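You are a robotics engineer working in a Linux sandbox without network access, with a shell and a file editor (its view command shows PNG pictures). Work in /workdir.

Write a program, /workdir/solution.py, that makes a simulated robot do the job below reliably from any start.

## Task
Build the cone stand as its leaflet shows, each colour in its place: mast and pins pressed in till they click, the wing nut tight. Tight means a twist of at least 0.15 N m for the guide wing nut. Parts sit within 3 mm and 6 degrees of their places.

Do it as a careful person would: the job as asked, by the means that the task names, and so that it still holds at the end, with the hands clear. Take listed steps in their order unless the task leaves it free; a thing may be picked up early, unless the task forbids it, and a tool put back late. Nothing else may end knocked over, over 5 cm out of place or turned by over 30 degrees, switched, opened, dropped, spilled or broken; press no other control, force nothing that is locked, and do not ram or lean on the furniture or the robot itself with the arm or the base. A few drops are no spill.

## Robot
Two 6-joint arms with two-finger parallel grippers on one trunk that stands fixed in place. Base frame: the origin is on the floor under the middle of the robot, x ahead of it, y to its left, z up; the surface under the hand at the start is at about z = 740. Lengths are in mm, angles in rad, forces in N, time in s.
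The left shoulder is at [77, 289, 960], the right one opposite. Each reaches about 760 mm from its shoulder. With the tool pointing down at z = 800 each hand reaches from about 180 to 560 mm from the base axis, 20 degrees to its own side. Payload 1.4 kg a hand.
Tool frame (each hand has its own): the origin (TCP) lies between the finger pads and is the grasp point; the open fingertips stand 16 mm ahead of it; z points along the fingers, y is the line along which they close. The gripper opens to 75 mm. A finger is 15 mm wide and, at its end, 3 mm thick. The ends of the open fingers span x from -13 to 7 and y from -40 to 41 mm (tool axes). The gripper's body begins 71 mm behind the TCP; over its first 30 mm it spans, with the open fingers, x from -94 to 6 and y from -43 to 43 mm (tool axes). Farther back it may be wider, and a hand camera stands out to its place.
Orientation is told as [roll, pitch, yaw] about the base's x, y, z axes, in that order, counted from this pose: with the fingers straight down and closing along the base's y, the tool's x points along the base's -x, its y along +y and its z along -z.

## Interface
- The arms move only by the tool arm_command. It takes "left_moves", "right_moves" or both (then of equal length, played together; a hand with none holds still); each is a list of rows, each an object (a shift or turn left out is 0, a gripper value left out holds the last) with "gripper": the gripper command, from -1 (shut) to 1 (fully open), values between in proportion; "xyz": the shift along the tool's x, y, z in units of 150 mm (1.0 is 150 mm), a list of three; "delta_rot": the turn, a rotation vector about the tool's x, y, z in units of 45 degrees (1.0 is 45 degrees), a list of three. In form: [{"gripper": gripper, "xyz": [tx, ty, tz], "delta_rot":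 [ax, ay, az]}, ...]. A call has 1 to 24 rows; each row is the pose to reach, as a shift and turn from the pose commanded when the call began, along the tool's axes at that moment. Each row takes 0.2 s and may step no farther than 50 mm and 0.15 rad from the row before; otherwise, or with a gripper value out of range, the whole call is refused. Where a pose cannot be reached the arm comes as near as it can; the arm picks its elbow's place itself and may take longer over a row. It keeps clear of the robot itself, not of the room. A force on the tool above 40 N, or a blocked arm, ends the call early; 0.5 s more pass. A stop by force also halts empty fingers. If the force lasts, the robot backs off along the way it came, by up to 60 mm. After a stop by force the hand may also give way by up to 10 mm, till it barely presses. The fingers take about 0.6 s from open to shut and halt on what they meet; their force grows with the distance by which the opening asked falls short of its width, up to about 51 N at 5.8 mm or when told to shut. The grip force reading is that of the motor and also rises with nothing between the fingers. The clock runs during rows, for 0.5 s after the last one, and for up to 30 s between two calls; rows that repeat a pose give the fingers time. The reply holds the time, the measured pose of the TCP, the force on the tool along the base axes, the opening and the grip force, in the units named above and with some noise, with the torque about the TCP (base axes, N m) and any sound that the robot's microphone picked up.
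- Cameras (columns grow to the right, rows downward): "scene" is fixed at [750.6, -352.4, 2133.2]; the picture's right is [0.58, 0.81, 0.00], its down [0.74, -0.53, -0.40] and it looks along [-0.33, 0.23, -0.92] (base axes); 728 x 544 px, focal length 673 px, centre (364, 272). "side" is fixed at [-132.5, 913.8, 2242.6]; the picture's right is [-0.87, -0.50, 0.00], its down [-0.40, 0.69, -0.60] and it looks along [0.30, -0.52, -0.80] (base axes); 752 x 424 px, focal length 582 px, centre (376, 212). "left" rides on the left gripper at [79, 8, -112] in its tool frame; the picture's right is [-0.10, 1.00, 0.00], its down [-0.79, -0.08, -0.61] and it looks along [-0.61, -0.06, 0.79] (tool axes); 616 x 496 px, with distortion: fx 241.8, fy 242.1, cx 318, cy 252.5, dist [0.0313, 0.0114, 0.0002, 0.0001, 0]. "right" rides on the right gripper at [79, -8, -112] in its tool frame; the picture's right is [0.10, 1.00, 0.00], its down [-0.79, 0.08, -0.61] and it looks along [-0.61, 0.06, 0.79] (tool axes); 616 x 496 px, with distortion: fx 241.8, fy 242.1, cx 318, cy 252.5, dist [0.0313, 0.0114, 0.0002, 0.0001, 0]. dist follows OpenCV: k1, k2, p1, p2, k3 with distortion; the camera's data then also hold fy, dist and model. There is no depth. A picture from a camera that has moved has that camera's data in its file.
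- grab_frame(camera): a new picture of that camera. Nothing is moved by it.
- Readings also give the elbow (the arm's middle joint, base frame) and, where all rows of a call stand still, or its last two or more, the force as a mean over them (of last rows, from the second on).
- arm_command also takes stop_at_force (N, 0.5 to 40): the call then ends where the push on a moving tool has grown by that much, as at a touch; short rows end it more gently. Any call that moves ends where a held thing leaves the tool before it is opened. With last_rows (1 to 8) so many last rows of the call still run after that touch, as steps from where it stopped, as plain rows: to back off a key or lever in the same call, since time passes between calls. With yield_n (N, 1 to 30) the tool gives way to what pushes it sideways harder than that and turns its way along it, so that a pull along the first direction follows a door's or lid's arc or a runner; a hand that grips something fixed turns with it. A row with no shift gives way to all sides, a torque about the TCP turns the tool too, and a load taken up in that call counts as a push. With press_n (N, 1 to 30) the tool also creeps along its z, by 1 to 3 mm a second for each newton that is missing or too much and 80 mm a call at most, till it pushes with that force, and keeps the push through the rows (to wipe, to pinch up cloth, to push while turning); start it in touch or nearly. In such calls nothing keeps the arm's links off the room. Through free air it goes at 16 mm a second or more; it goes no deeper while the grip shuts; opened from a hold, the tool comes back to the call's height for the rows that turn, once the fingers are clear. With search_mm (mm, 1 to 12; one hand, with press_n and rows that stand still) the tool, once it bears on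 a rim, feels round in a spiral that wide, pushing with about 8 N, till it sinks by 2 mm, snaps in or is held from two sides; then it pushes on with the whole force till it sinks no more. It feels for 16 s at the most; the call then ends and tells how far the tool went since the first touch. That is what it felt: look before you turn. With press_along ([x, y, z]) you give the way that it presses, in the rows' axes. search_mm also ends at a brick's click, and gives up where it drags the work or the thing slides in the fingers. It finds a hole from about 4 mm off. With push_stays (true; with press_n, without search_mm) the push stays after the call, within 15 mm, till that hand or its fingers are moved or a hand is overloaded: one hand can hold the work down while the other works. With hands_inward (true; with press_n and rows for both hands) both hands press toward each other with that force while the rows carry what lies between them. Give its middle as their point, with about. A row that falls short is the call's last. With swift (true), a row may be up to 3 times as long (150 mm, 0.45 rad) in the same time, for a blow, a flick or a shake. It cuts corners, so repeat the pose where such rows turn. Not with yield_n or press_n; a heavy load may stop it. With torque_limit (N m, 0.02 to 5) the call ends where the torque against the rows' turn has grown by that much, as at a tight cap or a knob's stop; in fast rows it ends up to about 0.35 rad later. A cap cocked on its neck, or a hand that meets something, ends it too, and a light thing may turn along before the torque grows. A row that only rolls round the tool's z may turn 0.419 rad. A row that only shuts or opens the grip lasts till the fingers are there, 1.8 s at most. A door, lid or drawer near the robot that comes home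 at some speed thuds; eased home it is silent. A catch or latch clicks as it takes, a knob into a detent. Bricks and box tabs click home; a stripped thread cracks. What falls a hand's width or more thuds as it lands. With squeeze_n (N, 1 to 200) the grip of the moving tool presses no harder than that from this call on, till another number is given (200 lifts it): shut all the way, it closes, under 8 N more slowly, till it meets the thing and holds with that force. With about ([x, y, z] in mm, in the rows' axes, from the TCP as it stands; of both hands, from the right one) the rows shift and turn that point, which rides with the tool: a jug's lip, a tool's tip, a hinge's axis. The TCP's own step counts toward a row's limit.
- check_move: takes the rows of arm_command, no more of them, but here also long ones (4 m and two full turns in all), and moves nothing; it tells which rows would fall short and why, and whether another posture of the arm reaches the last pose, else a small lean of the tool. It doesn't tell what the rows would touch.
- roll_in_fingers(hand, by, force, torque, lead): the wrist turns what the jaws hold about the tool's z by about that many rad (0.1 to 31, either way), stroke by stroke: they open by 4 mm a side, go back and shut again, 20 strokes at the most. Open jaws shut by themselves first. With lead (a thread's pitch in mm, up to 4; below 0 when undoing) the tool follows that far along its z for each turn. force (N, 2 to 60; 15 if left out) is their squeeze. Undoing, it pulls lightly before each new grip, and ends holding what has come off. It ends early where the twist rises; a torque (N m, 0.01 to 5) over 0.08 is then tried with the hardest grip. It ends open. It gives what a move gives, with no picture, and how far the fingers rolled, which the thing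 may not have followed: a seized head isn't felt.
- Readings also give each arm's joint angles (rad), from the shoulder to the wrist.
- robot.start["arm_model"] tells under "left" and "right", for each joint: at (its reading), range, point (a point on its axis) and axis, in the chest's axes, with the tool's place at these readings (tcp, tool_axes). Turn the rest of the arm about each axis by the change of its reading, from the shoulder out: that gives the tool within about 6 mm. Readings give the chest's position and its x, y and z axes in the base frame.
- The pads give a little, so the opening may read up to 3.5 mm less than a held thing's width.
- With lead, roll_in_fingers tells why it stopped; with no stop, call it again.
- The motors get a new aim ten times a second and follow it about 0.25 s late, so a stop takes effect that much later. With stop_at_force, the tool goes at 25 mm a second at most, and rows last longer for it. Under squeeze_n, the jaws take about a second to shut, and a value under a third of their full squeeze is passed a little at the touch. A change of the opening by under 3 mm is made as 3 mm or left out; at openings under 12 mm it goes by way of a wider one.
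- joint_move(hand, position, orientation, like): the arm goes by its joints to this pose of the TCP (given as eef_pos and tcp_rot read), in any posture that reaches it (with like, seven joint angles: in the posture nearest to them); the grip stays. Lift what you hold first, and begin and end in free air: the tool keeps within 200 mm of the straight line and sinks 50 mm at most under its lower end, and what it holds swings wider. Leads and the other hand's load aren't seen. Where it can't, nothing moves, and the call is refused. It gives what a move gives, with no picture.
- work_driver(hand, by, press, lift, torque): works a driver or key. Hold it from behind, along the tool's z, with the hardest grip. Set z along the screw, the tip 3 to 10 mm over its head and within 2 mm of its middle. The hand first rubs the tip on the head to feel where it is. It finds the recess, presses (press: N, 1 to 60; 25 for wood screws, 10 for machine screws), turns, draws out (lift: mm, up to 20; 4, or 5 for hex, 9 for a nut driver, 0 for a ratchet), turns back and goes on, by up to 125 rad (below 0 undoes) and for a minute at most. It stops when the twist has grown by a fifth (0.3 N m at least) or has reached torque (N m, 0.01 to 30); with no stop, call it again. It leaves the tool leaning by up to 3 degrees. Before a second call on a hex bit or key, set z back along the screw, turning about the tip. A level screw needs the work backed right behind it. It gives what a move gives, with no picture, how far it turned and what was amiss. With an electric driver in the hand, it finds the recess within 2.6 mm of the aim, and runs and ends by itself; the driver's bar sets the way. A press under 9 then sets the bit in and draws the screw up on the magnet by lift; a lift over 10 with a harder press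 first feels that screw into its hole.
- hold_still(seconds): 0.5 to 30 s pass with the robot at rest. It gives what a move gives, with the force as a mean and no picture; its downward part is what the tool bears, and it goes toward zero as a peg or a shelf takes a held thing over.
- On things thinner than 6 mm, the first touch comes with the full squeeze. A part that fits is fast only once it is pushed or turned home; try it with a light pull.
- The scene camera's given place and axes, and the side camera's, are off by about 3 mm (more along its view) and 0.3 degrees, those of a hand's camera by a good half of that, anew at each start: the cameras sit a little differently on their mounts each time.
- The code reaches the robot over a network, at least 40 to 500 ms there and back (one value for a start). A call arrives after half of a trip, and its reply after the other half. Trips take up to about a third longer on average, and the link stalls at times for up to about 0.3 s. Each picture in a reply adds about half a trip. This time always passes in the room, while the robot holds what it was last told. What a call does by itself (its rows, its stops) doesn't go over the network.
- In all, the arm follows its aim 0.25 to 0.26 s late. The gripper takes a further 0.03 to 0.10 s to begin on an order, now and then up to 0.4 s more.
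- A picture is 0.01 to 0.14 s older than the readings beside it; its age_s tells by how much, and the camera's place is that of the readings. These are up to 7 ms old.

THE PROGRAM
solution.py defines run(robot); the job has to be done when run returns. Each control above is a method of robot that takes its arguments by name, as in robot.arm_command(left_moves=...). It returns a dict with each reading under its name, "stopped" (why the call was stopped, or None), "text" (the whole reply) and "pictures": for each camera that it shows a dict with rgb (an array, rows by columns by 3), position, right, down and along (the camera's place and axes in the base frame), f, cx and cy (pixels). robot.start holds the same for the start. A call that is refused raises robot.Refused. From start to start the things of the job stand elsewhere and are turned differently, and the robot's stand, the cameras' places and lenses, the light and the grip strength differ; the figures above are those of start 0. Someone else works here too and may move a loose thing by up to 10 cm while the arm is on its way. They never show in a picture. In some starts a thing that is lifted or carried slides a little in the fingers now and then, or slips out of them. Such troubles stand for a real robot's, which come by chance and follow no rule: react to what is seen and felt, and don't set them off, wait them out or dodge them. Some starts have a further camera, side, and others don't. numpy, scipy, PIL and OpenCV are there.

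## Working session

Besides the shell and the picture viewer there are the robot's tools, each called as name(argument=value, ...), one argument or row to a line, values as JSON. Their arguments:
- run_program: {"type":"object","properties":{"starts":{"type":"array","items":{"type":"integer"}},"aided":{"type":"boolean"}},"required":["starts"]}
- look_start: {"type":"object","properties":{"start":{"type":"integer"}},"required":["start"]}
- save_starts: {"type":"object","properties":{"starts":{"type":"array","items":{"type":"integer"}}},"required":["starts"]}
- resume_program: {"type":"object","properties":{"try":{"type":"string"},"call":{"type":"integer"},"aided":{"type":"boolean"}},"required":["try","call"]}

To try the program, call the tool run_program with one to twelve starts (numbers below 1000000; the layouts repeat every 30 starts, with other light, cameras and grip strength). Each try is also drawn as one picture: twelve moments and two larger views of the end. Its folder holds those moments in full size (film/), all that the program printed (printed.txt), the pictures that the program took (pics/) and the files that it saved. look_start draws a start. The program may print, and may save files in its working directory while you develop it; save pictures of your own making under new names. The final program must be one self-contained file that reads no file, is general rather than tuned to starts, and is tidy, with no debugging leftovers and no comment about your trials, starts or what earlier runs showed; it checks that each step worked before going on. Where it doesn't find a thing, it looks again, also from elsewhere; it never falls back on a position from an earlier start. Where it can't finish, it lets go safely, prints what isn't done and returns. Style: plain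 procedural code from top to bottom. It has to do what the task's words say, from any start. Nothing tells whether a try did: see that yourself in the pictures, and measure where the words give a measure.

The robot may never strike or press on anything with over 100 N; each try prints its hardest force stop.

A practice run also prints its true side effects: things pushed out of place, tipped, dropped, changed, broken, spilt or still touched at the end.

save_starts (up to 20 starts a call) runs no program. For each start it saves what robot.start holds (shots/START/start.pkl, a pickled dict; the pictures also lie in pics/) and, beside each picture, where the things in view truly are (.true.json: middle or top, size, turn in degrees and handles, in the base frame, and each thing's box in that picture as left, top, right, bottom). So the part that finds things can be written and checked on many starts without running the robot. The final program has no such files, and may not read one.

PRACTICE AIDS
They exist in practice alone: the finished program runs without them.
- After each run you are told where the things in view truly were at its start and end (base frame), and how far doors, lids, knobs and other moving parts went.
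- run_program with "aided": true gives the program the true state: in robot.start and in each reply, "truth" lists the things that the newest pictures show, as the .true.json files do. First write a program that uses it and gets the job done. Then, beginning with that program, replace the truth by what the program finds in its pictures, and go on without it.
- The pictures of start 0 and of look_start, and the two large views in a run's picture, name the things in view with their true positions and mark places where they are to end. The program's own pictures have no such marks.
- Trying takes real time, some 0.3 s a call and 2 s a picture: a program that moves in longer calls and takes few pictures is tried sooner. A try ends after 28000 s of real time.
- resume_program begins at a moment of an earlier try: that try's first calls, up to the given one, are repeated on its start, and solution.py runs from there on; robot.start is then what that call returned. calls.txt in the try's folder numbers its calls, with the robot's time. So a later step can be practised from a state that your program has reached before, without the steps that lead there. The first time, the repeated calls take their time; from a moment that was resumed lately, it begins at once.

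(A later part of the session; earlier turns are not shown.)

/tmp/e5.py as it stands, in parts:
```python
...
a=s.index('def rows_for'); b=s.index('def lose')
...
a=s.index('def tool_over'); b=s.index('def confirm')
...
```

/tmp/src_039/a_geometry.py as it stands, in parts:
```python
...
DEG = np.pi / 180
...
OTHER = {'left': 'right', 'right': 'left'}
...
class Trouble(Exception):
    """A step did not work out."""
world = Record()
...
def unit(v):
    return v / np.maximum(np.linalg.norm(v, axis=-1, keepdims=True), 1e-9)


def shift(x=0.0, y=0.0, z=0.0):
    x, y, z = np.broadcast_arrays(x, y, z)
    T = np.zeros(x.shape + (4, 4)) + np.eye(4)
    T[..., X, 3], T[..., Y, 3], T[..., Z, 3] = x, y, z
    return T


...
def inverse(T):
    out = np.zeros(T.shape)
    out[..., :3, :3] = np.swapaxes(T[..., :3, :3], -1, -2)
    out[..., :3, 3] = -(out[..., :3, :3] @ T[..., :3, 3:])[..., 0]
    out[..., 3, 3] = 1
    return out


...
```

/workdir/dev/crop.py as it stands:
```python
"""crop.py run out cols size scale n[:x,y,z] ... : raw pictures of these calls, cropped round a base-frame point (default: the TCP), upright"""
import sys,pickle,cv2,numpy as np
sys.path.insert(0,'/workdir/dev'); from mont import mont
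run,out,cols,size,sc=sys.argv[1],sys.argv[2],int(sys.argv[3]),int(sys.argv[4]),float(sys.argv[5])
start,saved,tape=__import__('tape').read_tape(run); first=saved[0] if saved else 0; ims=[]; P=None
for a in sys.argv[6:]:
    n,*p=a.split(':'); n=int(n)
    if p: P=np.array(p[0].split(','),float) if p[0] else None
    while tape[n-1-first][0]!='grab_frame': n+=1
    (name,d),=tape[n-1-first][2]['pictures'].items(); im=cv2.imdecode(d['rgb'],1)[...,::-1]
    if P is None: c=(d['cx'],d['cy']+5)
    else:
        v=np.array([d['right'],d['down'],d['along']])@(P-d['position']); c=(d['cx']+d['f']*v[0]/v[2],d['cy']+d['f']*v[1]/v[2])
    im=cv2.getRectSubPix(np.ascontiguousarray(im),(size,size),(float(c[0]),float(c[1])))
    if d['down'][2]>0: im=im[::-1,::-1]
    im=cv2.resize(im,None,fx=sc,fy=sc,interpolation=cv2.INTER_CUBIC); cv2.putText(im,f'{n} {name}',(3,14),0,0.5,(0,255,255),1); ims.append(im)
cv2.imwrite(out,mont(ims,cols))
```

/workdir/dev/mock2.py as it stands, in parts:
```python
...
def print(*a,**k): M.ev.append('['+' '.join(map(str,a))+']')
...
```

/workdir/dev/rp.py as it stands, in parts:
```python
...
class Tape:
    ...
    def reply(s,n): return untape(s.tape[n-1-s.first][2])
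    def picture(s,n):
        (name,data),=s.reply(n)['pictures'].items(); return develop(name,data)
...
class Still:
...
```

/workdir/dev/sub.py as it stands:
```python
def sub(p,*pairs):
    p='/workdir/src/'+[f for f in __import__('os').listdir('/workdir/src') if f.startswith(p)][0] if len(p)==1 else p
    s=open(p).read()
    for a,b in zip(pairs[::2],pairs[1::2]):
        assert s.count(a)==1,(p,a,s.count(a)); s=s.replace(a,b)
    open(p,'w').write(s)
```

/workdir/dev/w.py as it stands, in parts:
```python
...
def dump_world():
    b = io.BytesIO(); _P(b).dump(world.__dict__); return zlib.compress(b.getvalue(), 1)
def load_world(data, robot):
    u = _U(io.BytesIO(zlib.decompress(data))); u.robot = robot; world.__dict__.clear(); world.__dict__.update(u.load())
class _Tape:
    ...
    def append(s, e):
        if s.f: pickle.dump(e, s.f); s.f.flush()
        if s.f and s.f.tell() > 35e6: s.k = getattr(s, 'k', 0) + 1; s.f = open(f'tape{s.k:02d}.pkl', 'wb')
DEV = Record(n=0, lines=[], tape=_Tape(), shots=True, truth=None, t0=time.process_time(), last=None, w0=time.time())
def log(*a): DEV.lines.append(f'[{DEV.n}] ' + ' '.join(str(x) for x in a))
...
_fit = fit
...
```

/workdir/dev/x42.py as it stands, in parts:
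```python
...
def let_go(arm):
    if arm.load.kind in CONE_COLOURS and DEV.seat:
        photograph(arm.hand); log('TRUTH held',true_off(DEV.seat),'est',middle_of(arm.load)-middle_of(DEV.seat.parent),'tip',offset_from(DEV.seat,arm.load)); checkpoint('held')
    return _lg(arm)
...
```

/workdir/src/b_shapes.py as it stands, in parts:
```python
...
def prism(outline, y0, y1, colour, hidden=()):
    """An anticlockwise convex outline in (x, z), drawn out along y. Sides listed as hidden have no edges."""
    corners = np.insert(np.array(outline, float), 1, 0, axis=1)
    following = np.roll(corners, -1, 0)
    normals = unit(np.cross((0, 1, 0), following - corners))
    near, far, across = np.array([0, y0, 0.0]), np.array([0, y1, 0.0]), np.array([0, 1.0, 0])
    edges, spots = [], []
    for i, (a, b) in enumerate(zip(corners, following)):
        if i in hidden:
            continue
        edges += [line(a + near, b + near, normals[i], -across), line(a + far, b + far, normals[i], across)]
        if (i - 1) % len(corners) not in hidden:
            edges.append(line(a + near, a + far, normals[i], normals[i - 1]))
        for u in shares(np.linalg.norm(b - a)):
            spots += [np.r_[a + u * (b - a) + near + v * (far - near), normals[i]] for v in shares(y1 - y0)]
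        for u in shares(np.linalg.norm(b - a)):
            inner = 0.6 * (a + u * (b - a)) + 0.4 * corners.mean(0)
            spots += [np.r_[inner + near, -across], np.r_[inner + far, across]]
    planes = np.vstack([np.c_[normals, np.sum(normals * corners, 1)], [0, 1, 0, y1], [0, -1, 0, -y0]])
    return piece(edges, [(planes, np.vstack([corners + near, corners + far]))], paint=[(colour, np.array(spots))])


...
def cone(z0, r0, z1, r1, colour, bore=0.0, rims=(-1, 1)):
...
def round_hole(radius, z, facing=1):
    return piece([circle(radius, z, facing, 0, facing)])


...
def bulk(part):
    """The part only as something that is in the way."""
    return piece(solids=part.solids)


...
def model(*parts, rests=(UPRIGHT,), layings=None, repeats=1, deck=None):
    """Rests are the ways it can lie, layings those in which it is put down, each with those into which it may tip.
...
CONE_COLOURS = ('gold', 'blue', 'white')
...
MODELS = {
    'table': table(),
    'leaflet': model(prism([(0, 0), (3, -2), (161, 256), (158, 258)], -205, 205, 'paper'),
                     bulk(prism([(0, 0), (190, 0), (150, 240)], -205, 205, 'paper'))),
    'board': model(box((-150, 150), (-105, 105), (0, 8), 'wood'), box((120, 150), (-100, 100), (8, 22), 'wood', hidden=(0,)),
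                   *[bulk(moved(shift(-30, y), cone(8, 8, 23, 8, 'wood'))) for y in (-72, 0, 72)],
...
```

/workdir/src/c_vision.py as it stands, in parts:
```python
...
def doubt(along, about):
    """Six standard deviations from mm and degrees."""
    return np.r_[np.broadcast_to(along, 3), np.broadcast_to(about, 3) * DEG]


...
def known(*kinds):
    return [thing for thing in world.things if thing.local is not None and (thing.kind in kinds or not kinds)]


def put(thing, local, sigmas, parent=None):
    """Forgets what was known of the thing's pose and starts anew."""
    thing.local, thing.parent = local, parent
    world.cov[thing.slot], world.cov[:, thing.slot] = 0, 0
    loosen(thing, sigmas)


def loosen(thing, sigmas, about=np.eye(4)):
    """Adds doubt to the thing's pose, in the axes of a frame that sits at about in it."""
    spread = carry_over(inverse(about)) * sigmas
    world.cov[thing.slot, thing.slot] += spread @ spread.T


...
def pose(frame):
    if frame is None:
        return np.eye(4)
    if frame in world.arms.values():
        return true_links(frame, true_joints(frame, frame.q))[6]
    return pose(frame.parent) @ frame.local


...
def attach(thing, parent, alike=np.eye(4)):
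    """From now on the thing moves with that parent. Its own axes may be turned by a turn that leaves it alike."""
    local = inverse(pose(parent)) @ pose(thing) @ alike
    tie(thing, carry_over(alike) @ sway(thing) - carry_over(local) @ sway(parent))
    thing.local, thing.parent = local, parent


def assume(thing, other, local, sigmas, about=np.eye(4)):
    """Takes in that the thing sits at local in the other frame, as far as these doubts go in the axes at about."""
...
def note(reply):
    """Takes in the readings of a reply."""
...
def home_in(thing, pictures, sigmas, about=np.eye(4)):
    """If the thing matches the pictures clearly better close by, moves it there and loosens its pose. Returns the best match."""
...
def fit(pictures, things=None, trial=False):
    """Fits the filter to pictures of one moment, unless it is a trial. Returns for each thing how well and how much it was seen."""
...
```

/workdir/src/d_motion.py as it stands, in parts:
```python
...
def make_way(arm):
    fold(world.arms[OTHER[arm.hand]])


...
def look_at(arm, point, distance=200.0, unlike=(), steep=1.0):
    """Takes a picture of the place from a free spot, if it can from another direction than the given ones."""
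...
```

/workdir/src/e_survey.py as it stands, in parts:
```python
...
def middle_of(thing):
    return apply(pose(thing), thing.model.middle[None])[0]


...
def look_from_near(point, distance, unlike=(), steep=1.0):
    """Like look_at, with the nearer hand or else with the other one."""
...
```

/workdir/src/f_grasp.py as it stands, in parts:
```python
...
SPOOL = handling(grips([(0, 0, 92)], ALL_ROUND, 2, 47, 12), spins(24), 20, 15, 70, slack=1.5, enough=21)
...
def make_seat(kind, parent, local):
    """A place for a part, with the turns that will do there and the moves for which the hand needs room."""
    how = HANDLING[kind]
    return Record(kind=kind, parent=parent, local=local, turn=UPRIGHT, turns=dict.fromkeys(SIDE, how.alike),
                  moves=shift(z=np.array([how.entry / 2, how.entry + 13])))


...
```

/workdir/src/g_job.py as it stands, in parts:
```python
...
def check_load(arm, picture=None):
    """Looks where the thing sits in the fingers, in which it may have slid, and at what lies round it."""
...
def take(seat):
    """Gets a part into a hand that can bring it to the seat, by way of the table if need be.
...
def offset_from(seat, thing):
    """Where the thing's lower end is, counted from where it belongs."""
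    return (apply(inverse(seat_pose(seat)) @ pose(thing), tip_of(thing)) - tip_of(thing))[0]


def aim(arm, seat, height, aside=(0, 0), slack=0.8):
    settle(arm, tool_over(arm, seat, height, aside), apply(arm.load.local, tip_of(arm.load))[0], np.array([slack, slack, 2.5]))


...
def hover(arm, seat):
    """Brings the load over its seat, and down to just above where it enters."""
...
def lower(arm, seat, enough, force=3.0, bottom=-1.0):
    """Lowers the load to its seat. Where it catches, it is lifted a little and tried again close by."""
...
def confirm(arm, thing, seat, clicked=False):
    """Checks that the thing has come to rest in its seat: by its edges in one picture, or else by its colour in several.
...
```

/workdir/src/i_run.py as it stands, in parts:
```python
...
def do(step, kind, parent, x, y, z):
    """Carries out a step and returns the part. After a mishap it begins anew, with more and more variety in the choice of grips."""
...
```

```bash
cd /workdir && for a in "17 286 302" "17 334 345" "18 176 188"; do set -- $a; echo == $1; awk -F'[][]' -v a=$2 -v b=$3 '$2>=a && $2<=b' runs/043_start$1/log.txt | grep -v "CHECKP\|fit " | sed 's/array//g; s/  */ /g' | cut -c1-150; done; python3 dev/crop.py /workdir/runs/043_start18 /tmp/c.png 3 260 2 188:401,57,835 190:401,57,835 192:401,57,835
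```

```text
== 17
[286] r 5 t 478.1 [512.0, -11.9, 892.3] F [-2.6, -1.6, -2.2] M [0.02, -0.07, -0.01] w 45.8 16.0
[286] sink [ 2.14 2.87 17.61]
[287] r 3 t 479.6 [511.7, -11.2, 888.0] F [-0.7, -0.3, -1.5] M [0.03, 0.0, 0.0] w 45.8 16.3
[288] r 4 t 481.1 [508.8, -13.2, 885.3] F [-6.5, -5.2, -1.6] M [0.0, -0.12, 0.01] w 45.8 16.0
[288] sink [-0.91 -0.58 10.72]
[289] in hand [ 2.9 0.2 -2.5] [ 0.6 -1.3 -0.8] [0.64 0.32 0.25 0.19 0.35 0.92]
[289] off [-1.02 -0.06 5.9 ]
[290] r 3 t 482.9 [510.6, -13.3, 879.6] F [1.6, 2.1, -0.5] M [-0.03, 0.05, -0.07] w 45.8 16.5
[290] off [0.35 0.98 0.11]
[291] r 2 t 483.9 [510.1, -14.4, 878.6] F [-6.7, -3.6, -2.0] M [-0.03, -0.09, -0.01] w 45.8 15.8
[291] off [-0.79 0.54 -0.8 ]
[292] r 2 t 485.6 [510.2, -15.1, 878.8] F [-3.1, -1.8, -1.4] M [0.04, 0.01, 0.01] w 45.8 16.2
[292] off [-0.85 -1.13 -1.53]
[293] r 2 t 486.7 [510.8, -14.2, 879.9] F [-3.5, -2.6, -2.9] M [-0.01, 0.0, 0.05] w 45.8 16.8
[294] r 3 t 488.1 [511.5, -11.5, 880.2] F [7.5, 5.5, -0.2] M [-0.05, 0.06, 0.05] w 45.8 16.0
[295] r 4 t 489.6 [508.6, -13.2, 877.2] F [-3.0, -2.4, -0.4] M [0.04, -0.08, 0.02] w 45.8 16.0
[295] sink [-1.15 -0.61 2.34]
[296] r 3 t 491.4 [510.1, -12.0, 876.6] F [3.1, 2.4, 1.7] M [-0.04, 0.11, 0.0] w 45.8 16.2
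[297] r 3 t 492.7 [510.0, -12.4, 876.4] F [0.7, -0.3, 0.2] M [0.05, -0.09, 0.0] w 45.8 16.2
[297] sink [0.74 0.57 1.05]
[298] TRUTH held (([508., -16., 835.]), ([508., -17., 776.])) est [ 0.74 0.64 39.04] tip [0.74 0.57 1.05]
[299] r 4 t 494.5 [510.0, -12.5, 877.3] F [2.8, 1.0, -0.7] M [-0.01, 0.01, 0.0] w 45.8 16.0
[300] r 1 t 495.6 [510.3, -12.2, 877.4] F [2.0, 1.4, 0.4] M [-0.01, 0.06, 0.05] w 55.6 0.0
[301] r 7 t 497.8 [494.5, -10.7, 922.0] F [4.6, 3.4, 1.0] M [0.01, -0.01, 0.07] w 55.6 0.0
[302] home blue 0.74 gain 0.22 [-1.5 1.06 -0.33 0.35 -0.35 0.38]
[302] CONFIRM blue 0.68/269 0.56 [-0.1 0.8 0.3] [ 0.2 -1.2 0.4] [0.95 0.6 0.69 0.38 0.48 0.82]
[302] TRUTH after (([505., -16., 835.]), ([507., -17., 776.])) est [-1.13 0.75 38.32]
== 17
[334] in hand [ 0.5 0.6 -0.4] [ 0.5 -1.8 -1.1] [0.58 0.3 0.23 0.18 0.36 0.84]
[334] off [-0.99 1.07 4.73]
[335] l 2 t 556.8 [508.0, -15.1, 874.2] F [0.8, -2.0, -0.3] M [0.06, 0.09, -0.02] w 46.4 16.4
[335] off [ 0.28 0.46 -2.38]
[336] l 2 t 557.9 [509.0, -13.6, 874.5] F [5.8, -7.1, -1.0] M [0.08, 0.06, 0.01] w 46.4 16.4
[336] off [ 0.59 1.72 -2.12]
[337] l 2 t 559.0 [507.0, -16.3, 877.7] F [5.0, -3.9, -2.5] M [0.07, -0.03, -0.04] w 46.4 16.0
[337] off [0.47 0.41 1.06]
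[338] l 3 t 561.3 [506.0, -17.8, 874.2] F [-1.6, 3.5, -1.7] M [-0.04, -0.05, -0.01] w 46.4 16.8
[338] sink [ 0.08 -1.29 2.61]
[339] l 3 t 562.6 [506.8, -17.2, 872.3] F [-8.8, 7.3, -1.7] M [-0.02, -0.02, -0.03] w 46.4 16.1
[340] l 4 t 564.5 [506.9, -16.7, 872.2] F [0.7, -0.9, 1.1] M [0.0, -0.05, 0.03] w 46.4 15.8
[340] sink [-0.31 -1.16 0.77]
[341] TRUTH held (([507., -18., 835.]), ([507., -17., 776.])) est [-0.25 -0.94 38.78] tip [-0.31 -1.16 0.77]
[342] l 4 t 566.4 [507.1, -17.1, 872.9] F [0.3, 0.6, -0.7] M [0.0, 0.02, -0.02] w 46.4 16.3
[343] l 1 t 567.3 [507.2, -17.0, 872.9] F [1.4, -0.9, 0.1] M [0.02, 0.01, 0.03] w 55.4 0.0
[344] l 7 t 569.4 [479.9, -20.4, 907.2] F [2.7, -2.6, -1.0] M [-0.08, -0.01, -0.03] w 55.4 0.0
[345] home blue 0.64 gain 0.21 [ 0.38 -1.46 -0.58 -0.17 0.29 0.28]
[345] CONFIRM blue 0.69/240 0.40 [-0.3 -1.3 0.8] [-0. -0. 0.3] [0.96 0.47 0.43 0.3 0.48 0.82]
[345] TRUTH after (([505., -18., 834.]), ([507., -17., 776.])) est [-0.23 -1.15 38.85]
== 18
[176] l 3 t 291.7 [403.5, 51.5, 876.2] F [1.0, -0.3, 1.3] M [-0.02, 0.08, 0.0] w 46.3 16.3
[176] off [ 0.77 -1.13 1.16]
[177] l 2 t 292.8 [403.7, 51.2, 875.2] F [0.8, 0.0, 0.8] M [-0.01, 0.03, -0.02] w 46.3 16.6
[177] off [ 1.06 -1.3 0.16]
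[178] l 2 t 294.0 [403.2, 51.4, 874.9] F [1.9, -0.8, -1.0] M [-0.1, -0.01, 0.01] w 46.3 16.3
[178] off [ 0.7 -0.42 -0.34]
[179] l 2 t 295.1 [403.2, 53.4, 874.7] F [-0.5, -0.6, 0.2] M [-0.02, -0.04, 0.01] w 46.3 16.1
[180] l 2 t 296.3 [404.3, 53.1, 872.5] F [-2.7, -0.1, 1.2] M [0.06, 0.02, 0.02] w 46.3 16.3
[181] l 3 t 297.6 [403.2, 52.8, 871.9] F [-1.5, 1.2, 1.7] M [-0.11, 0.01, 0.0] w 46.3 16.6
[181] sink [0.04 0.16 1.79]
[182] l 2 t 298.7 [403.9, 53.4, 871.9] F [-0.4, -0.6, 2.2] M [0.07, 0.09, -0.02] w 46.3 16.2
[183] l 3 t 300.1 [403.3, 53.0, 871.8] F [-2.3, 1.0, 1.0] M [-0.07, 0.05, 0.01] w 46.3 15.8
[183] sink [0.17 0.14 1.82]
[184] TRUTH held (([401., 57., 835.]), ([401., 56., 776.])) est [-0.02 0.26 39.82] tip [0.17 0.14 1.82]
[185] l 4 t 302.0 [403.2, 52.5, 872.3] F [-0.6, 0.1, -0.8] M [0.06, -0.01, 0.04] w 46.3 16.1
[186] l 1 t 303.1 [403.3, 52.6, 872.3] F [-0.5, -0.8, -1.2] M [-0.01, 0.0, 0.01] w 55.3 0.0
[187] l 7 t 305.2 [409.2, 80.4, 902.5] F [-0.5, -0.8, -1.2] M [0.02, -0.02, 0.07] w 55.3 0.1
[188] home blue 0.59 gain 0.12 [ 0.75 -1.4 -0.43 0.18 0. -0.26]
[188] CONFIRM blue 0.61/240 0.38 [ 0.4 -0.8 -0.8] [ 1.7 -0.3 -0.3] [0.5 0.87 0.44 0.46 0.33 0.82]
[188] TRUTH after (([402., 59., 835.]), ([401., 56., 776.])) est [ 0.2 -2.34 37.15]
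```

View /tmp/c.png

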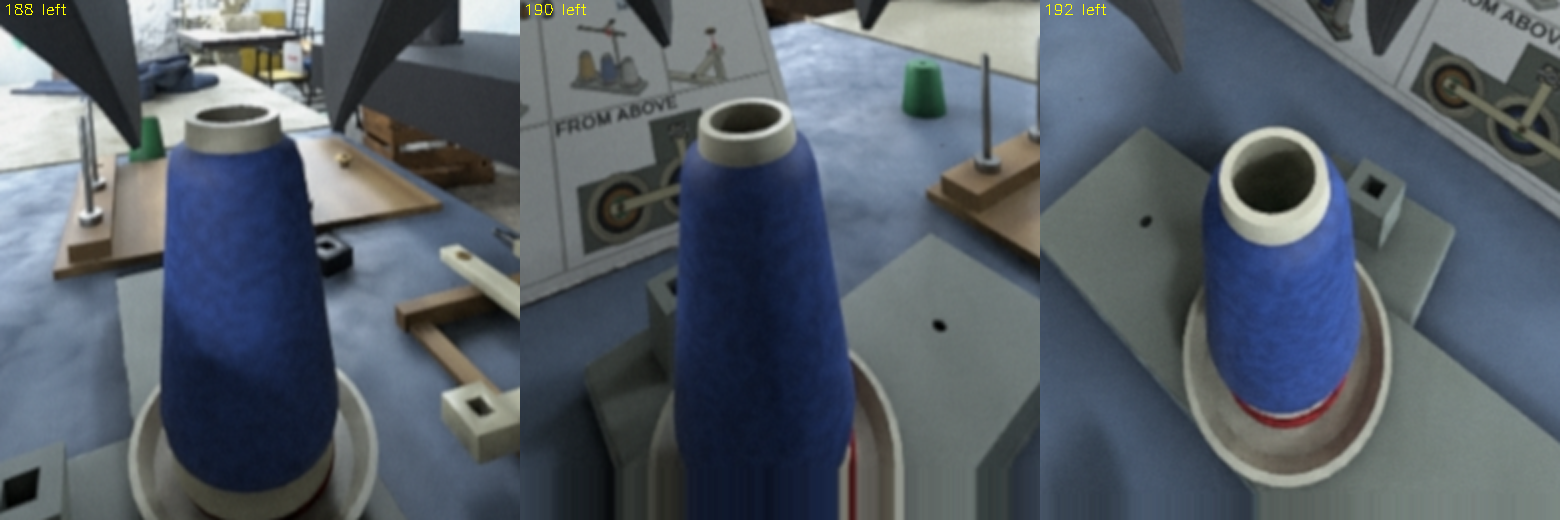

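```bash
cd /workdir && cat > /tmp/t5.py <<'EOF'
import sys,re; sys.path.insert(0,'/workdir/dev'); import rp
for s in (17,18,20):
    run=f'/workdir/runs/043_start{s}'; t=Tape(run)
    for n in [int(m) for m in re.findall(r'\[(\d+)\] CHECKPOINT held',open(run+'/log.txt').read())]:
        ck0(f'{run}/ck_{n:04d}.bin'); arm=[a for a in world.arms.values() if a.load][0]; c=middle_of(arm.load)
        def tr(n):
            T=t.tape[n-1][2].get('truth') or []; T=T['things'] if isinstance(T,dict) else T
            return [(x['centre'],x['tilt'],x['foot_top_z']) for x in T if x['name']=='topstitch cone' and np.linalg.norm(x['centre']-c)<20]
        back=unit(-pose(arm.tool)[:2,Z]); ax=pose(arm.load)[:2,Z]
        print(s,n,'lean toward hand %.1f side %.1f'%(ax@back/DEG,np.cross(back,ax)/DEG),back.round(1),[tr(k) for k in (n,n+2,n+3)])
EOF
OMP_NUM_THREADS=1 python3 /tmp/t5.py 2>&1 | grep -v Deprec | sed 's/\.0//g'
```

```text
  print(s,n,'lean toward hand %.1f side %.1f'%(ax@back/DEG,np.cross(back,ax)/DEG),back.round(1),[tr(k) for k in (n,n+2,n+3)])
17 203 lean toward hand -0.3 side -0.6 [-0.7  0.7] [[([508, -16, 836], 1, [778, 894])], [([508, -16, 835], 0, [777, 892])], [([508, -16, 835], 0, [777, 892])]]
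17 250 lean toward hand -0.5 side 0.1 [-0.7 -0.7] [[([507, -17, 835], 2, [776, 893])], [([505, -18, 835], 0, [777, 892])], [([505, -18, 835], 0, [777, 892])]]
17 298 lean toward hand -0.1 side -0.2 [-1.  0.] [[([508, -16, 835], 2, [776, 894])], [([505, -16, 835], 0, [777, 892])], [([505, -16, 835], 0, [777, 892])]]
17 341 lean toward hand -0.2 side -0.3 [-1.  0.] [[([507, -18, 835], 2, [776, 893])], [([505, -18, 834], 0, [777, 892])], [([505, -18, 834], 0, [777, 892])]]
18 184 lean toward hand 0.2 side 0.2 [0.2 1. ] [[([401, 57, 835], 2, [776, 893])], [([402, 59, 835], 0, [777, 892])], [([402, 59, 835], 0, [777, 892])]]
18 221 lean toward hand 0.4 side -0.1 [-0.5  0.8] [[([400, 56, 835], 0, [777, 892])], [([400, 56, 835], 0, [777, 892])], [([400, 56, 835], 0, [777, 892])]]
18 257 lean toward hand -0.1 side -0.4 [-1. -0.] [[([400, 57, 835], 1, [777, 893])], [([401, 56, 834], 0, [777, 892])], [([401, 56, 834], 0, [777, 892])]]
18 297 lean toward hand 0.1 side -0.2 [-0.7  0.7] [[([400, 59, 835], 1, [776, 893])], [([399, 60, 834], 0, [777, 892])], [([399, 60, 834], 0, [777, 892])]]
20 180 lean toward hand 0.1 side -0.3 [-0.2  1. ] [[([508, -47, 835], 2, [776, 893])], [([507, -45, 835], 0, [777, 892])], [([507, -45, 835], 0, [777, 892])]]
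20 220 lean toward hand -0.1 side 0.4 [-0.5 -0.9] [[([508, -46, 835], 1, [777, 893])], [([507, -46, 835], 0, [777, 892])], [([507, -46, 835], 0, [777, 892])]]
20 261 lean toward hand 0 side -0.5 [-0.9  0.5] [[([509, -47, 835], 2, [776, 893])], [([507, -47, 835], 0, [777, 892])], [([507, -47, 835], 0, [777, 892])]]
20 311 lean toward hand 0.2 side -0.5 [-0.9  0.5] [[([509, -46, 835], 2, [776, 893])], [([508, -45, 835], 0, [777, 892])], [([508, -45, 835], 0, [777, 892])]]
```

```bash
cd /workdir && sed -n '/^def cone/,/^def round_hole/p' src/b_shapes.py | head -30; cat > dev/tune2.py <<'EOF'
import sys,re; sys.path.insert(0,'/workdir/dev'); import rp, glob
DEV.shots=False
def spool2(p,c='blue'):
    r0,r1,r2,h,zs,rs,zt,zb,rb=p
    return model(cone(20,r0,98,r1,c,bore=16,rims=()),cone(98,r1,zs,rs,c,bore=16,rims=(1,)),cone(zs,r2+.3,zt,r2,'cream',bore=13,rims=(1,)),round_hole(h,zt),cone(zb,rb,20,r0,c,bore=16,rims=(-1,)),bulk(cone(0,27,10,27,'cream')))
data=[]
for s in (17,18,20):
    run=f'/workdir/runs/043_start{s}'; L=open(run+'/log.txt').read(); t=Tape(run)
    views=[int(m) for m in re.findall(r'\[(\d+)\] TRUTH view',L)]
    for n,line in re.findall(r'\[(\d+)\] TRUTH after (.*) est',L):
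        n=int(n); c,d=eval(line.replace('array','np.array')); ck0(f'{run}/ck_{n:04d}.bin')
        cone_=[x for x in known('blue')][0]
        for m in [n]+[v for v in views if n<v<n+10]:
            if m>n: note(t.reply(m-1))
            p=t.picture(m)
            if m>n: fit([p],[x for x in known() if x is not cone_])
            off=pose(cone_.parent)[:3,:3].T@np.r_[(c-d)[:2],0]
            put(cone_,shift(*off[:2],17),doubt((.6,.6,.2),.15),cone_.parent)
            p.maps={}; p.tints=None; p.sights=None
            data.append((dump_world(),p,m))
print(len(data))
ws=[]
for w,p,m in data:
    load_world(w,Still()); p.camera=world.cameras[p.name]; ws.append((dict(world.__dict__),p,known('blue')[0]))
def score(m):
    g=a=0
    for w,pic,x in ws:
        world.__dict__.update(w); x.model=m
        q,n=_fit([pic],[x],trial=True)[x]; g+=q*n; a+=n
    return g/a
print('old',score(MODELS['blue']))
p=np.array([32,22.9,15.5,12.3,107,21,115,12,31]); best=score(spool2(p)); print(p,best)
for step in (1,.5,.25,.12):
  for _ in range(2):
    for i in range(len(p)):
        for s in (1,-1):
            while True:
                q=p.copy(); q[i]+=s*step*(2 if i in (4,7) else 1); v=score(spool2(q)) if q[7]<19 and 99<q[4]<q[6]-1 else 0
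                if v<=best: break
                p,best=q,v
  print(p,best,flush=True)
EOF
OMP_NUM_THREADS=1 timeout 550 python3 dev/tune2.py
```

```text
def cone(z0, r0, z1, r1, colour, bore=0.0, rims=(-1, 1)):
    slope = (r0 - r1) / (z1 - z0)
    out = round_about(12)
    normals = unit(out + (0, 0, slope))
    planes = np.vstack([np.c_[normals, np.sum(normals * (0.98 * r0 * out + (0, 0, z0)), 1)], [0, 0, 1, z1], [0, 0, -1, -z0]])
    ends = [(z, r, facing) for z, r, facing in ((z0, r0, -1), (z1, r1, 1)) if facing in rims]
    spots = [np.c_[(r0 + u * (r1 - r0)) * out + (0, 0, z0 + u * (z1 - z0)), normals] for u in shares(z1 - z0)]
    spots += [np.c_[(bore + u * (r - bore)) * out + (0, 0, z), 0 * out + (0, 0, facing)]
              for z, r, facing in ends if r - bore > 2 for u in shares(r - bore)]
    return piece([circle(r, z, facing, 1, slope) for z, r, facing in ends],
                 [(planes, np.vstack([r0 * out + (0, 0, z0), r1 * out + (0, 0, z1)]))], [(z0, r0, z1, r1)],
                 [(colour, np.vstack(spots))])


def round_hole(radius, z, facing=1):
36
old 0.6144359992531121
[ 32.   22.9  15.5  12.3 107.   21.  115.   12.   31. ] 0.6802745952444424
[ 31.   22.9  15.5  12.3 109.   19.  115.   10.   31. ] 0.7443089371673188
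[ 31.   22.9  15.5  11.8 109.   19.  115.5  11.   30.5] 0.7498998472786355
[ 31.    22.65  15.25  11.8  109.    18.75 115.25  11.    30.5 ] 0.7537575218105999
[ 30.76  22.53  15.25  11.8  109.    18.99 115.13  11.    30.5 ] 0.7547530036602301
```

```bash
cd /workdir && python3 - <<'EOF'
import sys; sys.path.insert(0,'/workdir/dev')
from sub import sub
sub('b',"""    return model(cone(10, 31.3, 107, 21.6, colour, bore=16), cone(107, 15, 115, 14.7, 'cream', bore=13, rims=(1,)),
                 round_hole(12.3, 115), bulk(cone(0, 27, 10, 27, 'cream')), rests""","""    return model(cone(20, 30.8, 98, 22.55, colour, rims=()), cone(11, 30.5, 20, 30.8, colour, bore=29, rims=(-1,)),
                 cone(98, 22.55, 109, 19, colour, bore=16, rims=(1,)), cone(109, 15.5, 115, 15.25, 'cream', bore=13, rims=(1,)),
                 round_hole(11.8, 115), bulk(cone(0, 27, 11, 27, 'cream')), rests""")
EOF
cat > /tmp/t6.py <<'EOF'
import sys,re; sys.path.insert(0,'/workdir/dev'); import rp
for s in (17,18,20):
    run=f'/workdir/runs/043_start{s}'; t=Tape(run); L=open(run+'/log.txt').read()
    views=[int(m) for m in re.findall(r'\[(\d+)\] TRUTH view',L)]
    for n,(m,line) in zip(re.findall(r'\[(\d+)\] CHECKPOINT held',L),re.findall(r'\[(\d+)\] TRUTH after (.*) est',L)):
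        n,m=int(n),int(m); c,d=eval(line.replace('array','np.array'))
        ck0(f'{run}/ck_{n:04d}.bin'); arm=[a for a in world.arms.values() if a.load][0]; x=arm.load
        pin=[p for p in known('pin') if p.built][0]; seat=make_seat('blue',pin,shift(z=17))
        old=offset_from(seat,x); p=t.picture(n); loosen(x,doubt((2,.3,2),(.7,3,1)),inverse(arm.nominal))
        for _ in range(2): q=fit([p])[x]
        back=unit(-pose(arm.tool)[:2,Z]); ax=pose(x)[:2,Z]; new=offset_from(seat,x)
        arm.load=None; note(t.reply(m-1)); p=t.picture(m); fit([p],[o for o in known() if o is not x])
        sig_=doubt((2,2,1),0.3); put(x,seat.local,sig_,pin); home_in(x,[p],sig_); q2=fit([p])[x]; e=[offset_from(seat,x)]
        for v in [v for v in views if m<v<m+10]:
            note(t.reply(v-1)); p=t.picture(v); fit([p]); e.append(offset_from(seat,x))
        print(s,n,'true',(c-d)[:2],'old',old[:2].round(1),'new',new.round(1),'lean %.1f q %.2f | %.2f'%(ax@back/DEG,q[0],q2[0]),*[k.round(1) for k in e])
EOF
OMP_NUM_THREADS=1 python3 /tmp/t6.py 2>&1 | sed 's/  */ /g'
```

```text
17 203 true [1. 1.] old [0. 1.] new [ 1. -0.2 0. ] lean 1.5 q 0.66 | 0.65 [ 0.2 0.8 -0.8] [ 0.8 0.4 -0.4] [ 0.8 0.3 -0.3]
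17 250 true [-2. -1.] old [-0.8 -0.2] new [-1.6 -0.6 0.8] lean -1.0 q 0.78 | 0.79 [-1.5 -0.5 -0.2] [-1.9 -1.2 0.5] [-1.9 -1.3 0.5]
17 298 true [-2. 1.] old [0.7 0.6] new [-0.6 0.9 0.4] lean -2.0 q 0.75 | 0.79 [-1. 0.7 -0.3] [-1.8 0.8 0.2] [-1.9 0.6 0.4]
17 341 true [-2. -1.] old [-0.3 -1.2] new [ 0.5 -1.4 -0.5] lean 0.6 q 0.71 | 0.82 [-0.8 -1.2 -0.8] [-2.4 -0.9 0. ] [-2.4 -0.9 0.1]
18 184 true [1. 3.] old [0.2 0.1] new [0.9 1.1 0.6] lean -0.7 q 0.70 | 0.77 [ 0.9 0.6 -0.3] [1.4 1.9 0.4] [1.4 1.9 0.3]
18 221 true [-1. 0.] old [ 0. -0.4] new [ 0.3 -1.3 0.1] lean 0.3 q 0.73 | 0.76 [ 0. -0.7 -0.2] [ 0.1 -0.8 0.2] [ 0.2 -0.7 0.3]
18 257 true [0. 0.] old [-0.7 -0.2] new [ 0.8 -0.3 0.5] lean 0.5 q 0.70 | 0.78 [ 1.9 -0.8 -0.2] [ 1. -0.9 0.6] [ 0.8 -0.8 0.8]
18 297 true [-1. 4.] old [0.1 0.9] new [-0.2 2.4 0.4] lean -0.9 q 0.74 | 0.74 [-0.3 2.2 -0.1] [-0.6 3. 0.6] [-0.7 3.2 0.8]
20 180 true [0. 0.] old [-0.1 -1.9] new [ 0.2 -2.4 0.1] lean 0.7 q 0.77 | 0.79 [-0.1 -0.8 0.4] [-0.2 0.4 0.8] [-0. 0.2 0.7]
20 220 true [ 0. -1.] old [0.2 0.7] new [0.4 0.1 0.5] lean -0.3 q 0.74 | 0.78 [ 0. 0.2 -0.1] [-0.1 -0.6 0.5] [-0.1 -0.7 0.6]
20 261 true [ 0. -2.] old [ 1.6 -1.9] new [ 0.5 -1.3 0.8] lean -1.5 q 0.74 | 0.77 [ 0.4 -1.4 0.6] [ 0.3 -1.1 0.7] [ 0.3 -1.2 0.7]
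20 311 true [1. 0.] old [ 2.2 -0.7] new [0.6 0.3 0.9] lean -1.4 q 0.77 | 0.78 [0.6 0.3 0.5] [0.4 0.5 0.7] [0.4 0.5 0.8]
```

```bash
cd /workdir && sed -n 107,139p src/c_vision.py && python3 - <<'EOF'
import sys; sys.path.insert(0,'/workdir/dev')
from sub import sub
sub('g',"""    elif how is SPOOL:
        lower(arm, low, how.enough, bottom=13)
        check_load(arm)
        aim(arm, low, 5)
    lower(arm, low, how.enough, bottom=1 if how is SPOOL else -1)
    thing = confirm(arm, let_go(arm), seat)
    if how is SPOOL and world.variety < 1 and np.linalg.norm((middle_of(thing) - middle_of(seat.parent))[:2]) > 2.4:
        attach(thing, None)
        thing.built, thing.caught = False, True
        raise Trouble(f'the {seat.kind} cone stands off the middle')
    return thing
""",'''    lower(arm, low, how.enough)
    return confirm(arm, let_go(arm), seat)


def set_cone(seat):
    """A cone has play on its holder, so it is watched from two sides, and set down anew till it stands in the middle."""
    arm = take(seat)
    hover(arm, seat)
    lower(arm, seat, SPOOL.enough, bottom=13)
    loosen(arm.load, doubt((1, 0, 0.5), (0, 1.5, 0)), inverse(arm.nominal))
    check_load(arm)
    watch(arm)
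    make_way(arm)
    for slack in (1.3, 1.5, 1.8, 2.1):
        aim(arm, seat, 4.5)
        lower(arm, seat, SPOOL.enough, bottom=1.5)
        if np.linalg.norm(offset_from(seat, arm.load)[:2]) < slack:
            break
    thing = confirm(arm, let_go(arm), seat)
    assume(thing, seat.parent, seat.local, doubt((50, 50, 0.5), (0.3, 0.3, 90)))
    picture = look_from_near(middle_of(thing), 200, [seen_from(arm, middle_of(thing))], steep=0.6)
    if picture:
        fit([picture])
    log('CENTRED', offset_from(seat, thing))
    if np.linalg.norm(offset_from(seat, thing)[:2]) > 2.4 + 0.2 * world.variety ** 3:
        attach(thing, None)
        thing.built, thing.caught = False, True
        raise Trouble(f'the {seat.kind} cone stands off the middle')
    return thing
''',
'''def watch(arm):
''','''def seen_from(arm, point):
    return unit(pose(world.cameras[arm.hand])[:3, 3] - point)


def watch(arm):
''',
"""    own = unit(pose(world.cameras[arm.hand])[:3, 3] - point)
    picture = look_at(world.arms[OTHER[arm.hand]], point, 150, [own], steep=0.4)
""","""    picture = look_at(world.arms[OTHER[arm.hand]], point, 150, [seen_from(arm, point)], steep=0.4)
""",
"""            return make_way(arm)
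""","""            make_way(arm)
            return
""")
sub('i',"""    for kinds, height in ((('dish',) * 3, 8), (('pad',) * 3, 11), (('holder',) * 3, 24), (CONE_COLOURS, 17)):
        for kind, pin in zip(kinds, pins):
            do(slip_on, kind, pin, 0, 0, height)
""","""    for kind, height in (('dish', 8), ('pad', 11), ('holder', 24)):
        for pin in pins:
            do(slip_on, kind, pin, 0, 0, height)
    for colour, pin in zip(CONE_COLOURS, pins):
        do(set_cone, colour, pin, 0, 0, 17)
""")
EOF
cat src/h_nut.py
```

```text
def tie(thing, rows):
    """Makes the error of the thing's pose the one that these rows give."""
    world.cov[thing.slot] = rows @ world.cov
    world.cov[:, thing.slot] = world.cov @ rows.T


def attach(thing, parent, alike=np.eye(4)):
    """From now on the thing moves with that parent. Its own axes may be turned by a turn that leaves it alike."""
    local = inverse(pose(parent)) @ pose(thing) @ alike
    tie(thing, carry_over(alike) @ sway(thing) - carry_over(local) @ sway(parent))
    thing.local, thing.parent = local, parent


def assume(thing, other, local, sigmas, about=np.eye(4)):
    """Takes in that the thing sits at local in the other frame, as far as these doubts go in the axes at about."""
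    now = inverse(pose(other)) @ pose(thing)
    rows = carry_over(about) @ (sway(thing) - carry_over(now) @ sway(other))
    gain = world.cov @ rows.T @ np.linalg.inv(rows @ world.cov @ rows.T + np.diag(np.square(sigmas)))
    correct(gain @ pose_step(inverse(now @ about) @ local @ about))
    world.cov -= gain @ rows @ world.cov
    world.cov = (world.cov + world.cov.T) / 2


def put_seen(thing, T, sigmas, camera):
    """Like put, for a thing that this camera saw lying on the table: it shares the camera's error."""
    ray = T[:3, 3] - pose(camera)[:3, 3]
    level = np.diag([1.0, 1, 1, 0, 0, 1])
    level[:3, Z] -= ray / ray[Z]
    to_base = np.kron(np.eye(2), T[:3, :3])
    thing.local, thing.parent = T, None
    tie(thing, to_base.T @ level @ to_base @ carry_over(inverse(pose(camera)) @ T) @ sway(camera))
    loosen(thing, sigmas)



# ---------------------------------------------------------------- the wing nut
# No hand can stand upright over the stud, so the hand leans and swings round it, a quarter of a turn at a time.

THREAD = 1.0
ROUND_WINGS = 48.0
SNUG, TIGHT = 0.28, 0.42  # N m as read, the friction of the joints included
STEM = handling(grips([(-48, 0, 4), (-34, 0, 4)], STEEP, 9, 12, 8, best=40)
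                + grips([(-75, -60, 4), (-75, 60, 4)], STEEP, 9, 14, 8, yaws=(90, 270), best=40, cost=0.3), spins(1), 200, 0, 0)


def about_stud(seat, tool, angles):
    """The tool's poses as it turns about the stud."""
    return seat_pose(seat) @ turn(Z, angles) @ inverse(seat_pose(seat)) @ tool


def start_thread(seat):
    """Sets the nut on the stud and turns it in as far as the wrist goes. A light pull tells whether the thread has taken."""
    seat.turns = dict.fromkeys(SIDE, spins(36))
    seat.moves = [shift(z=8), shift(z=21), turn(Z, -20 * DEG) @ shift(z=5), turn(Z, -40 * DEG) @ shift(z=5)]
    arm = take(seat)
    hover(arm, seat)
    watch(arm)
    make_way(arm)
    for aside in ASIDE:
        aim(arm, seat, 11, aside, 0.6)
        checkpoint('aimed')
        sink(arm, seat, aside, 3, 5)
        tools = about_stud(seat, pose(arm.tool), -np.arange(0, 91, 5) * DEG)
        tools = tools[np.cumprod(reach_room(arm, tools) > 0.02) > 0]
        tools = tools[np.cumprod(hand_gaps(arm, tools, arm.opening, (arm.load, *known('washer', 'mast'))) > 0) > 0]
        if len(tools):
            play(arm, joints_at(arm, tools), touching=True, force=3)
        push(arm, 0)
        low = offset_from(seat, arm.load)
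        glide(arm, shift(z=7) @ pose(arm.tool), 3, touching=True)
        log('PULL', 5 * len(tools), low, offset_from(seat, arm.load))
        if offset_from(seat, arm.load)[Z] < low[Z] + 3.5:
            arm.load.built = True
            attach(let_go(arm), seat.parent)
            return
    raise Trouble('the nut does not take the thread')


def turning_tools(seat, pitch, yaws):
    """The tool's poses with the fingers on both sides of the nut, and their lower corners just over the washer."""
    return shift(*seat_pose(seat)[:3, 3]) @ turn(Z, yaws) @ tool_pose((8, 0, 2.5), 0, pitch) @ shift(-6, 0, -16)


def plan_strokes(nut, seat):
    """The arm and pitch for the longest stroke, up to a quarter of a turn, and the yaws along it."""
    yaws, plans = np.arange(120, -121, -5) * DEG, []
    for arm in world.arms.values():
        for pitch in np.arange(35, 71, 2.5) * DEG:
            tools = turning_tools(seat, pitch, yaws)
            room = reach_room(arm, tools)
            gaps = np.zeros(len(yaws))
            if (room > 0.02).any():
                gaps[room > 0.02] = hand_gaps(arm, tools[room > 0.02], ROUND_WINGS, (nut,), other=False)
            costs = np.where(gaps > 0, 0.08 / (abs(room) + 0.03) + 2 / (abs(gaps) + 2), np.inf)
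            plans += [(costs[i:i + count].max() + (19 - count) / 2 + abs(pitch - 0.9) + world.variety * world.random.random(),
                       arm, pitch, yaws[i:i + count]) for count in range(9, 20) for i in range(len(yaws) - count)]
    cost, arm, pitch, yaws = min(plans, key=lambda plan: plan[0])
    if np.isinf(cost):
        raise Trouble('no hand gets round the nut')
    log('STROKES', arm.hand, '%.2f' % cost, pitch / DEG, yaws[[0, -1]] / DEG)
    return arm, pitch, yaws


def yaw_of(arm):
    across = pose(arm.tool)[:3, Y]
    return np.arctan2(-across[X], across[Y])


def twist_on(arm, seat):
    """The torque with which the nut holds the hand back."""
    return (arm.moment + np.cross((pose(arm.tool) - seat_pose(seat))[:3, 3] / 1000, arm.force))[Z]


def release_nut(arm):
    """Fingers that have met over the hub are lifted out from between the wings before they open."""
    if arm.opening < 1.5:
        glide(arm, shift(z=18) @ pose(arm.tool), 6)
    set_grip(arm, ROUND_WINGS)


def grip_nut(arm, tool, squeeze):
    """Returns whether the fingers have found the nut, if need be a little lower down."""
    for drop in (0, 1.5, 3):
        settle(arm, shift(z=-drop) @ tool, np.zeros(3), np.array([2.5, 2.5, 1.3]), 3)
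        set_grip(arm, 0, squeeze_n=squeeze)
        if arm.opening > 1.5:
            return True
        release_nut(arm)
    return False


def tighten(arm, seat, tool_at, last, enough):
    """Turns on little by little, in the hardest grip, as long as the nut is stiff. Returns whether it is tight."""
    set_grip(arm, 0, squeeze_n=200)
    twists = [0.0]
    for yaw in np.arange(yaw_of(arm) - DEG, last - 3 * DEG, -1.5 * DEG):
        play(arm, joints_at(arm, tool_at(np.array([yaw, yaw]))), touching=True)
        twists.append(twist_on(arm, seat))
        log('   twist %.2f at %.1f of %.1f w %.1f' % (twists[-1], yaw_of(arm) / DEG, yaw / DEG, arm.opening))
        if np.mean(twists[-2:]) > enough:
            return True
        if len(twists) > 5 and np.mean(twists[-3:]) < 0.17:
            break
    return False


def stroke(arm, seat, tool_at, last, firm, enough):
    """Turns the nut to the last yaw, more slowly in a firm grip, or till it is tight. Returns whether it is."""
    for _ in range(8):
        if yaw_of(arm) < last + 4 * DEG or arm.opening < 1.5:
            break
        yaws = np.unique(np.maximum(yaw_of(arm) - (2 if firm else 5) * DEG * np.arange(1, 20), last))[::-1]
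        reply = play(arm, joints_at(arm, tool_at(np.r_[yaws, yaws[-1]])), touching=True, torque_limit=0.18)
        log('   stroke w %.1f twist %.2f at %.0f of %.0f' % (arm.opening, twist_on(arm, seat), yaw_of(arm) / DEG, last / DEG), firm, reply['stopped'])
        if 'torque grew' in reply['text'] or twist_on(arm, seat) > 0.24:
            firm = True
            if tighten(arm, seat, tool_at, last, enough):
                return True
    return False


def find_on_stud(nut, seat, picture):
    """Finds how high the nut stands and how it is turned."""
    tried = (shift(z=np.arange(0, 9, 0.5))[:, None] @ turn(Z, np.arange(0, 180, 6) * DEG)).reshape(-1, 4, 4)
    mark_taken(picture, ())
    scores = edge_match(picture, nut.model, seat_pose(seat) @ tried, 1)
    put(nut, seat.local @ tried[scores.argmax()], doubt(0.5, (1, 1, 5)), seat.parent)
    log('ON STUD %.2f' % scores.max(), show(tried[scores.argmax()]))


def guide_skew(picture):
    """Follows the guide, which rises and turns under the nut. Returns how far it is turned on the base."""
    guide, = known('guide')
    loosen(guide, doubt(0, (0.5, 2, 2)))
    home_in(guide, [picture], doubt(0.1, (1, 3, 4)))
    fit([picture], [thing for thing in known() if thing.kind != 'nut'])
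    log('GUIDE', show(inverse(pose(world.base)) @ pose(guide)), sig(guide, world.base))
    return pose_step(inverse(pose(world.base)) @ pose(guide))[5]


def straighten(seat):
    """Turns the guide back till its bar lies along the row of cones."""
    guide, = known('guide')
    for caution in (1, 0.5, 0):
        holds = {hand: holds_at(arm, guide, pose(guide), STEM.picks, [shift(z=5)], STEM.poses, STEM.openings, caution)
                 for hand, arm in world.arms.items()}
        hold = best_hold(guide, holds, holds, STEM)
        if hold:
            break
    else:
        raise Trouble('no hand gets to the guide')
    close_on(hold)
    start, turned = pose(hold.arm.tool), 0.0
    for _ in range(9):
        skew = guide_skew(photograph(hold.arm.hand)[0])
        if abs(skew) < 0.6 * DEG:
            break
        turned -= np.clip(skew, -2 * DEG, 2 * DEG)
        glide(hold.arm, about_stud(seat, start, turned), touching=True)
    push(hold.arm, 0)
    draw_back(hold.arm, STEM.openings[hold.grip])


def turn_down(nut, seat, enough):
    """A light grip runs the nut down, and a firm one turns it on till its twist is enough. Returns the guide's skew."""
    arm, pitch, yaws = plan_strokes(nut, seat)
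    wings = np.arctan2(pose(nut)[Y, X], pose(nut)[X, X])
    first = yaws[np.argmin(np.maximum(abs(np.sin(2 * (yaws[:-3] - wings))), 0.3))]
    free_turns = offset_from(seat, nut)[Z] / THREAD - 2

    def tool_at(angles):
        return turning_tools(seat, pitch, angles)

    make_way(arm)
    arm.opening = ROUND_WINGS
    travel(arm, joints_at(arm, shift(z=28) @ tool_at(first)), ROUND_WINGS)
    review(photograph(arm.hand))
    glide(arm, tool_at(first), 6)
    checkpoint('round')
    for count in range(60):
        if count % 2 == 0:
            guide_skew(photograph(arm.hand)[0])
        if not grip_nut(arm, tool_at(first), 12 if free_turns > 0 else 200):
            nut.built = False
            lose(nut, 'is no longer on the stud')
        tight = stroke(arm, seat, tool_at, yaws[-1], free_turns <= 0, enough)
        if tight:
            checkpoint('tight')
            push(arm, 0)
        release_nut(arm)
        if tight:
            break
        free_turns, first = free_turns - (first - yaw_of(arm)) / (2 * np.pi), yaws[0]
        play(arm, joints_at(arm, tool_at(np.r_[np.linspace(yaw_of(arm), first, 14)[1:], first])))
    picture, = photograph(arm.hand)
    skew = guide_skew(picture)
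    find_on_stud(nut, seat, picture)
    glide(arm, shift(z=28) @ pose(arm.tool), 6)
    if not tight or offset_from(seat, nut)[Z] > 3:
        raise Trouble('the nut is not tight on the washer')
    return skew


def screw_on(seat):
    """The nut drags the guide round till it clamps it, so the guide is straightened once the nut is snug."""
    nut = next(thing for thing in world.things if thing.kind == 'nut')
    if not nut.built:
        start_thread(seat)
    checkpoint('started')
    for enough in (SNUG, TIGHT, TIGHT, TIGHT):
        if abs(turn_down(nut, seat, enough)) > (2 if enough == TIGHT else 1) * DEG:
            straighten(seat)
        elif enough == TIGHT:
            return nut
    raise Trouble('the guide does not stay straight')
```

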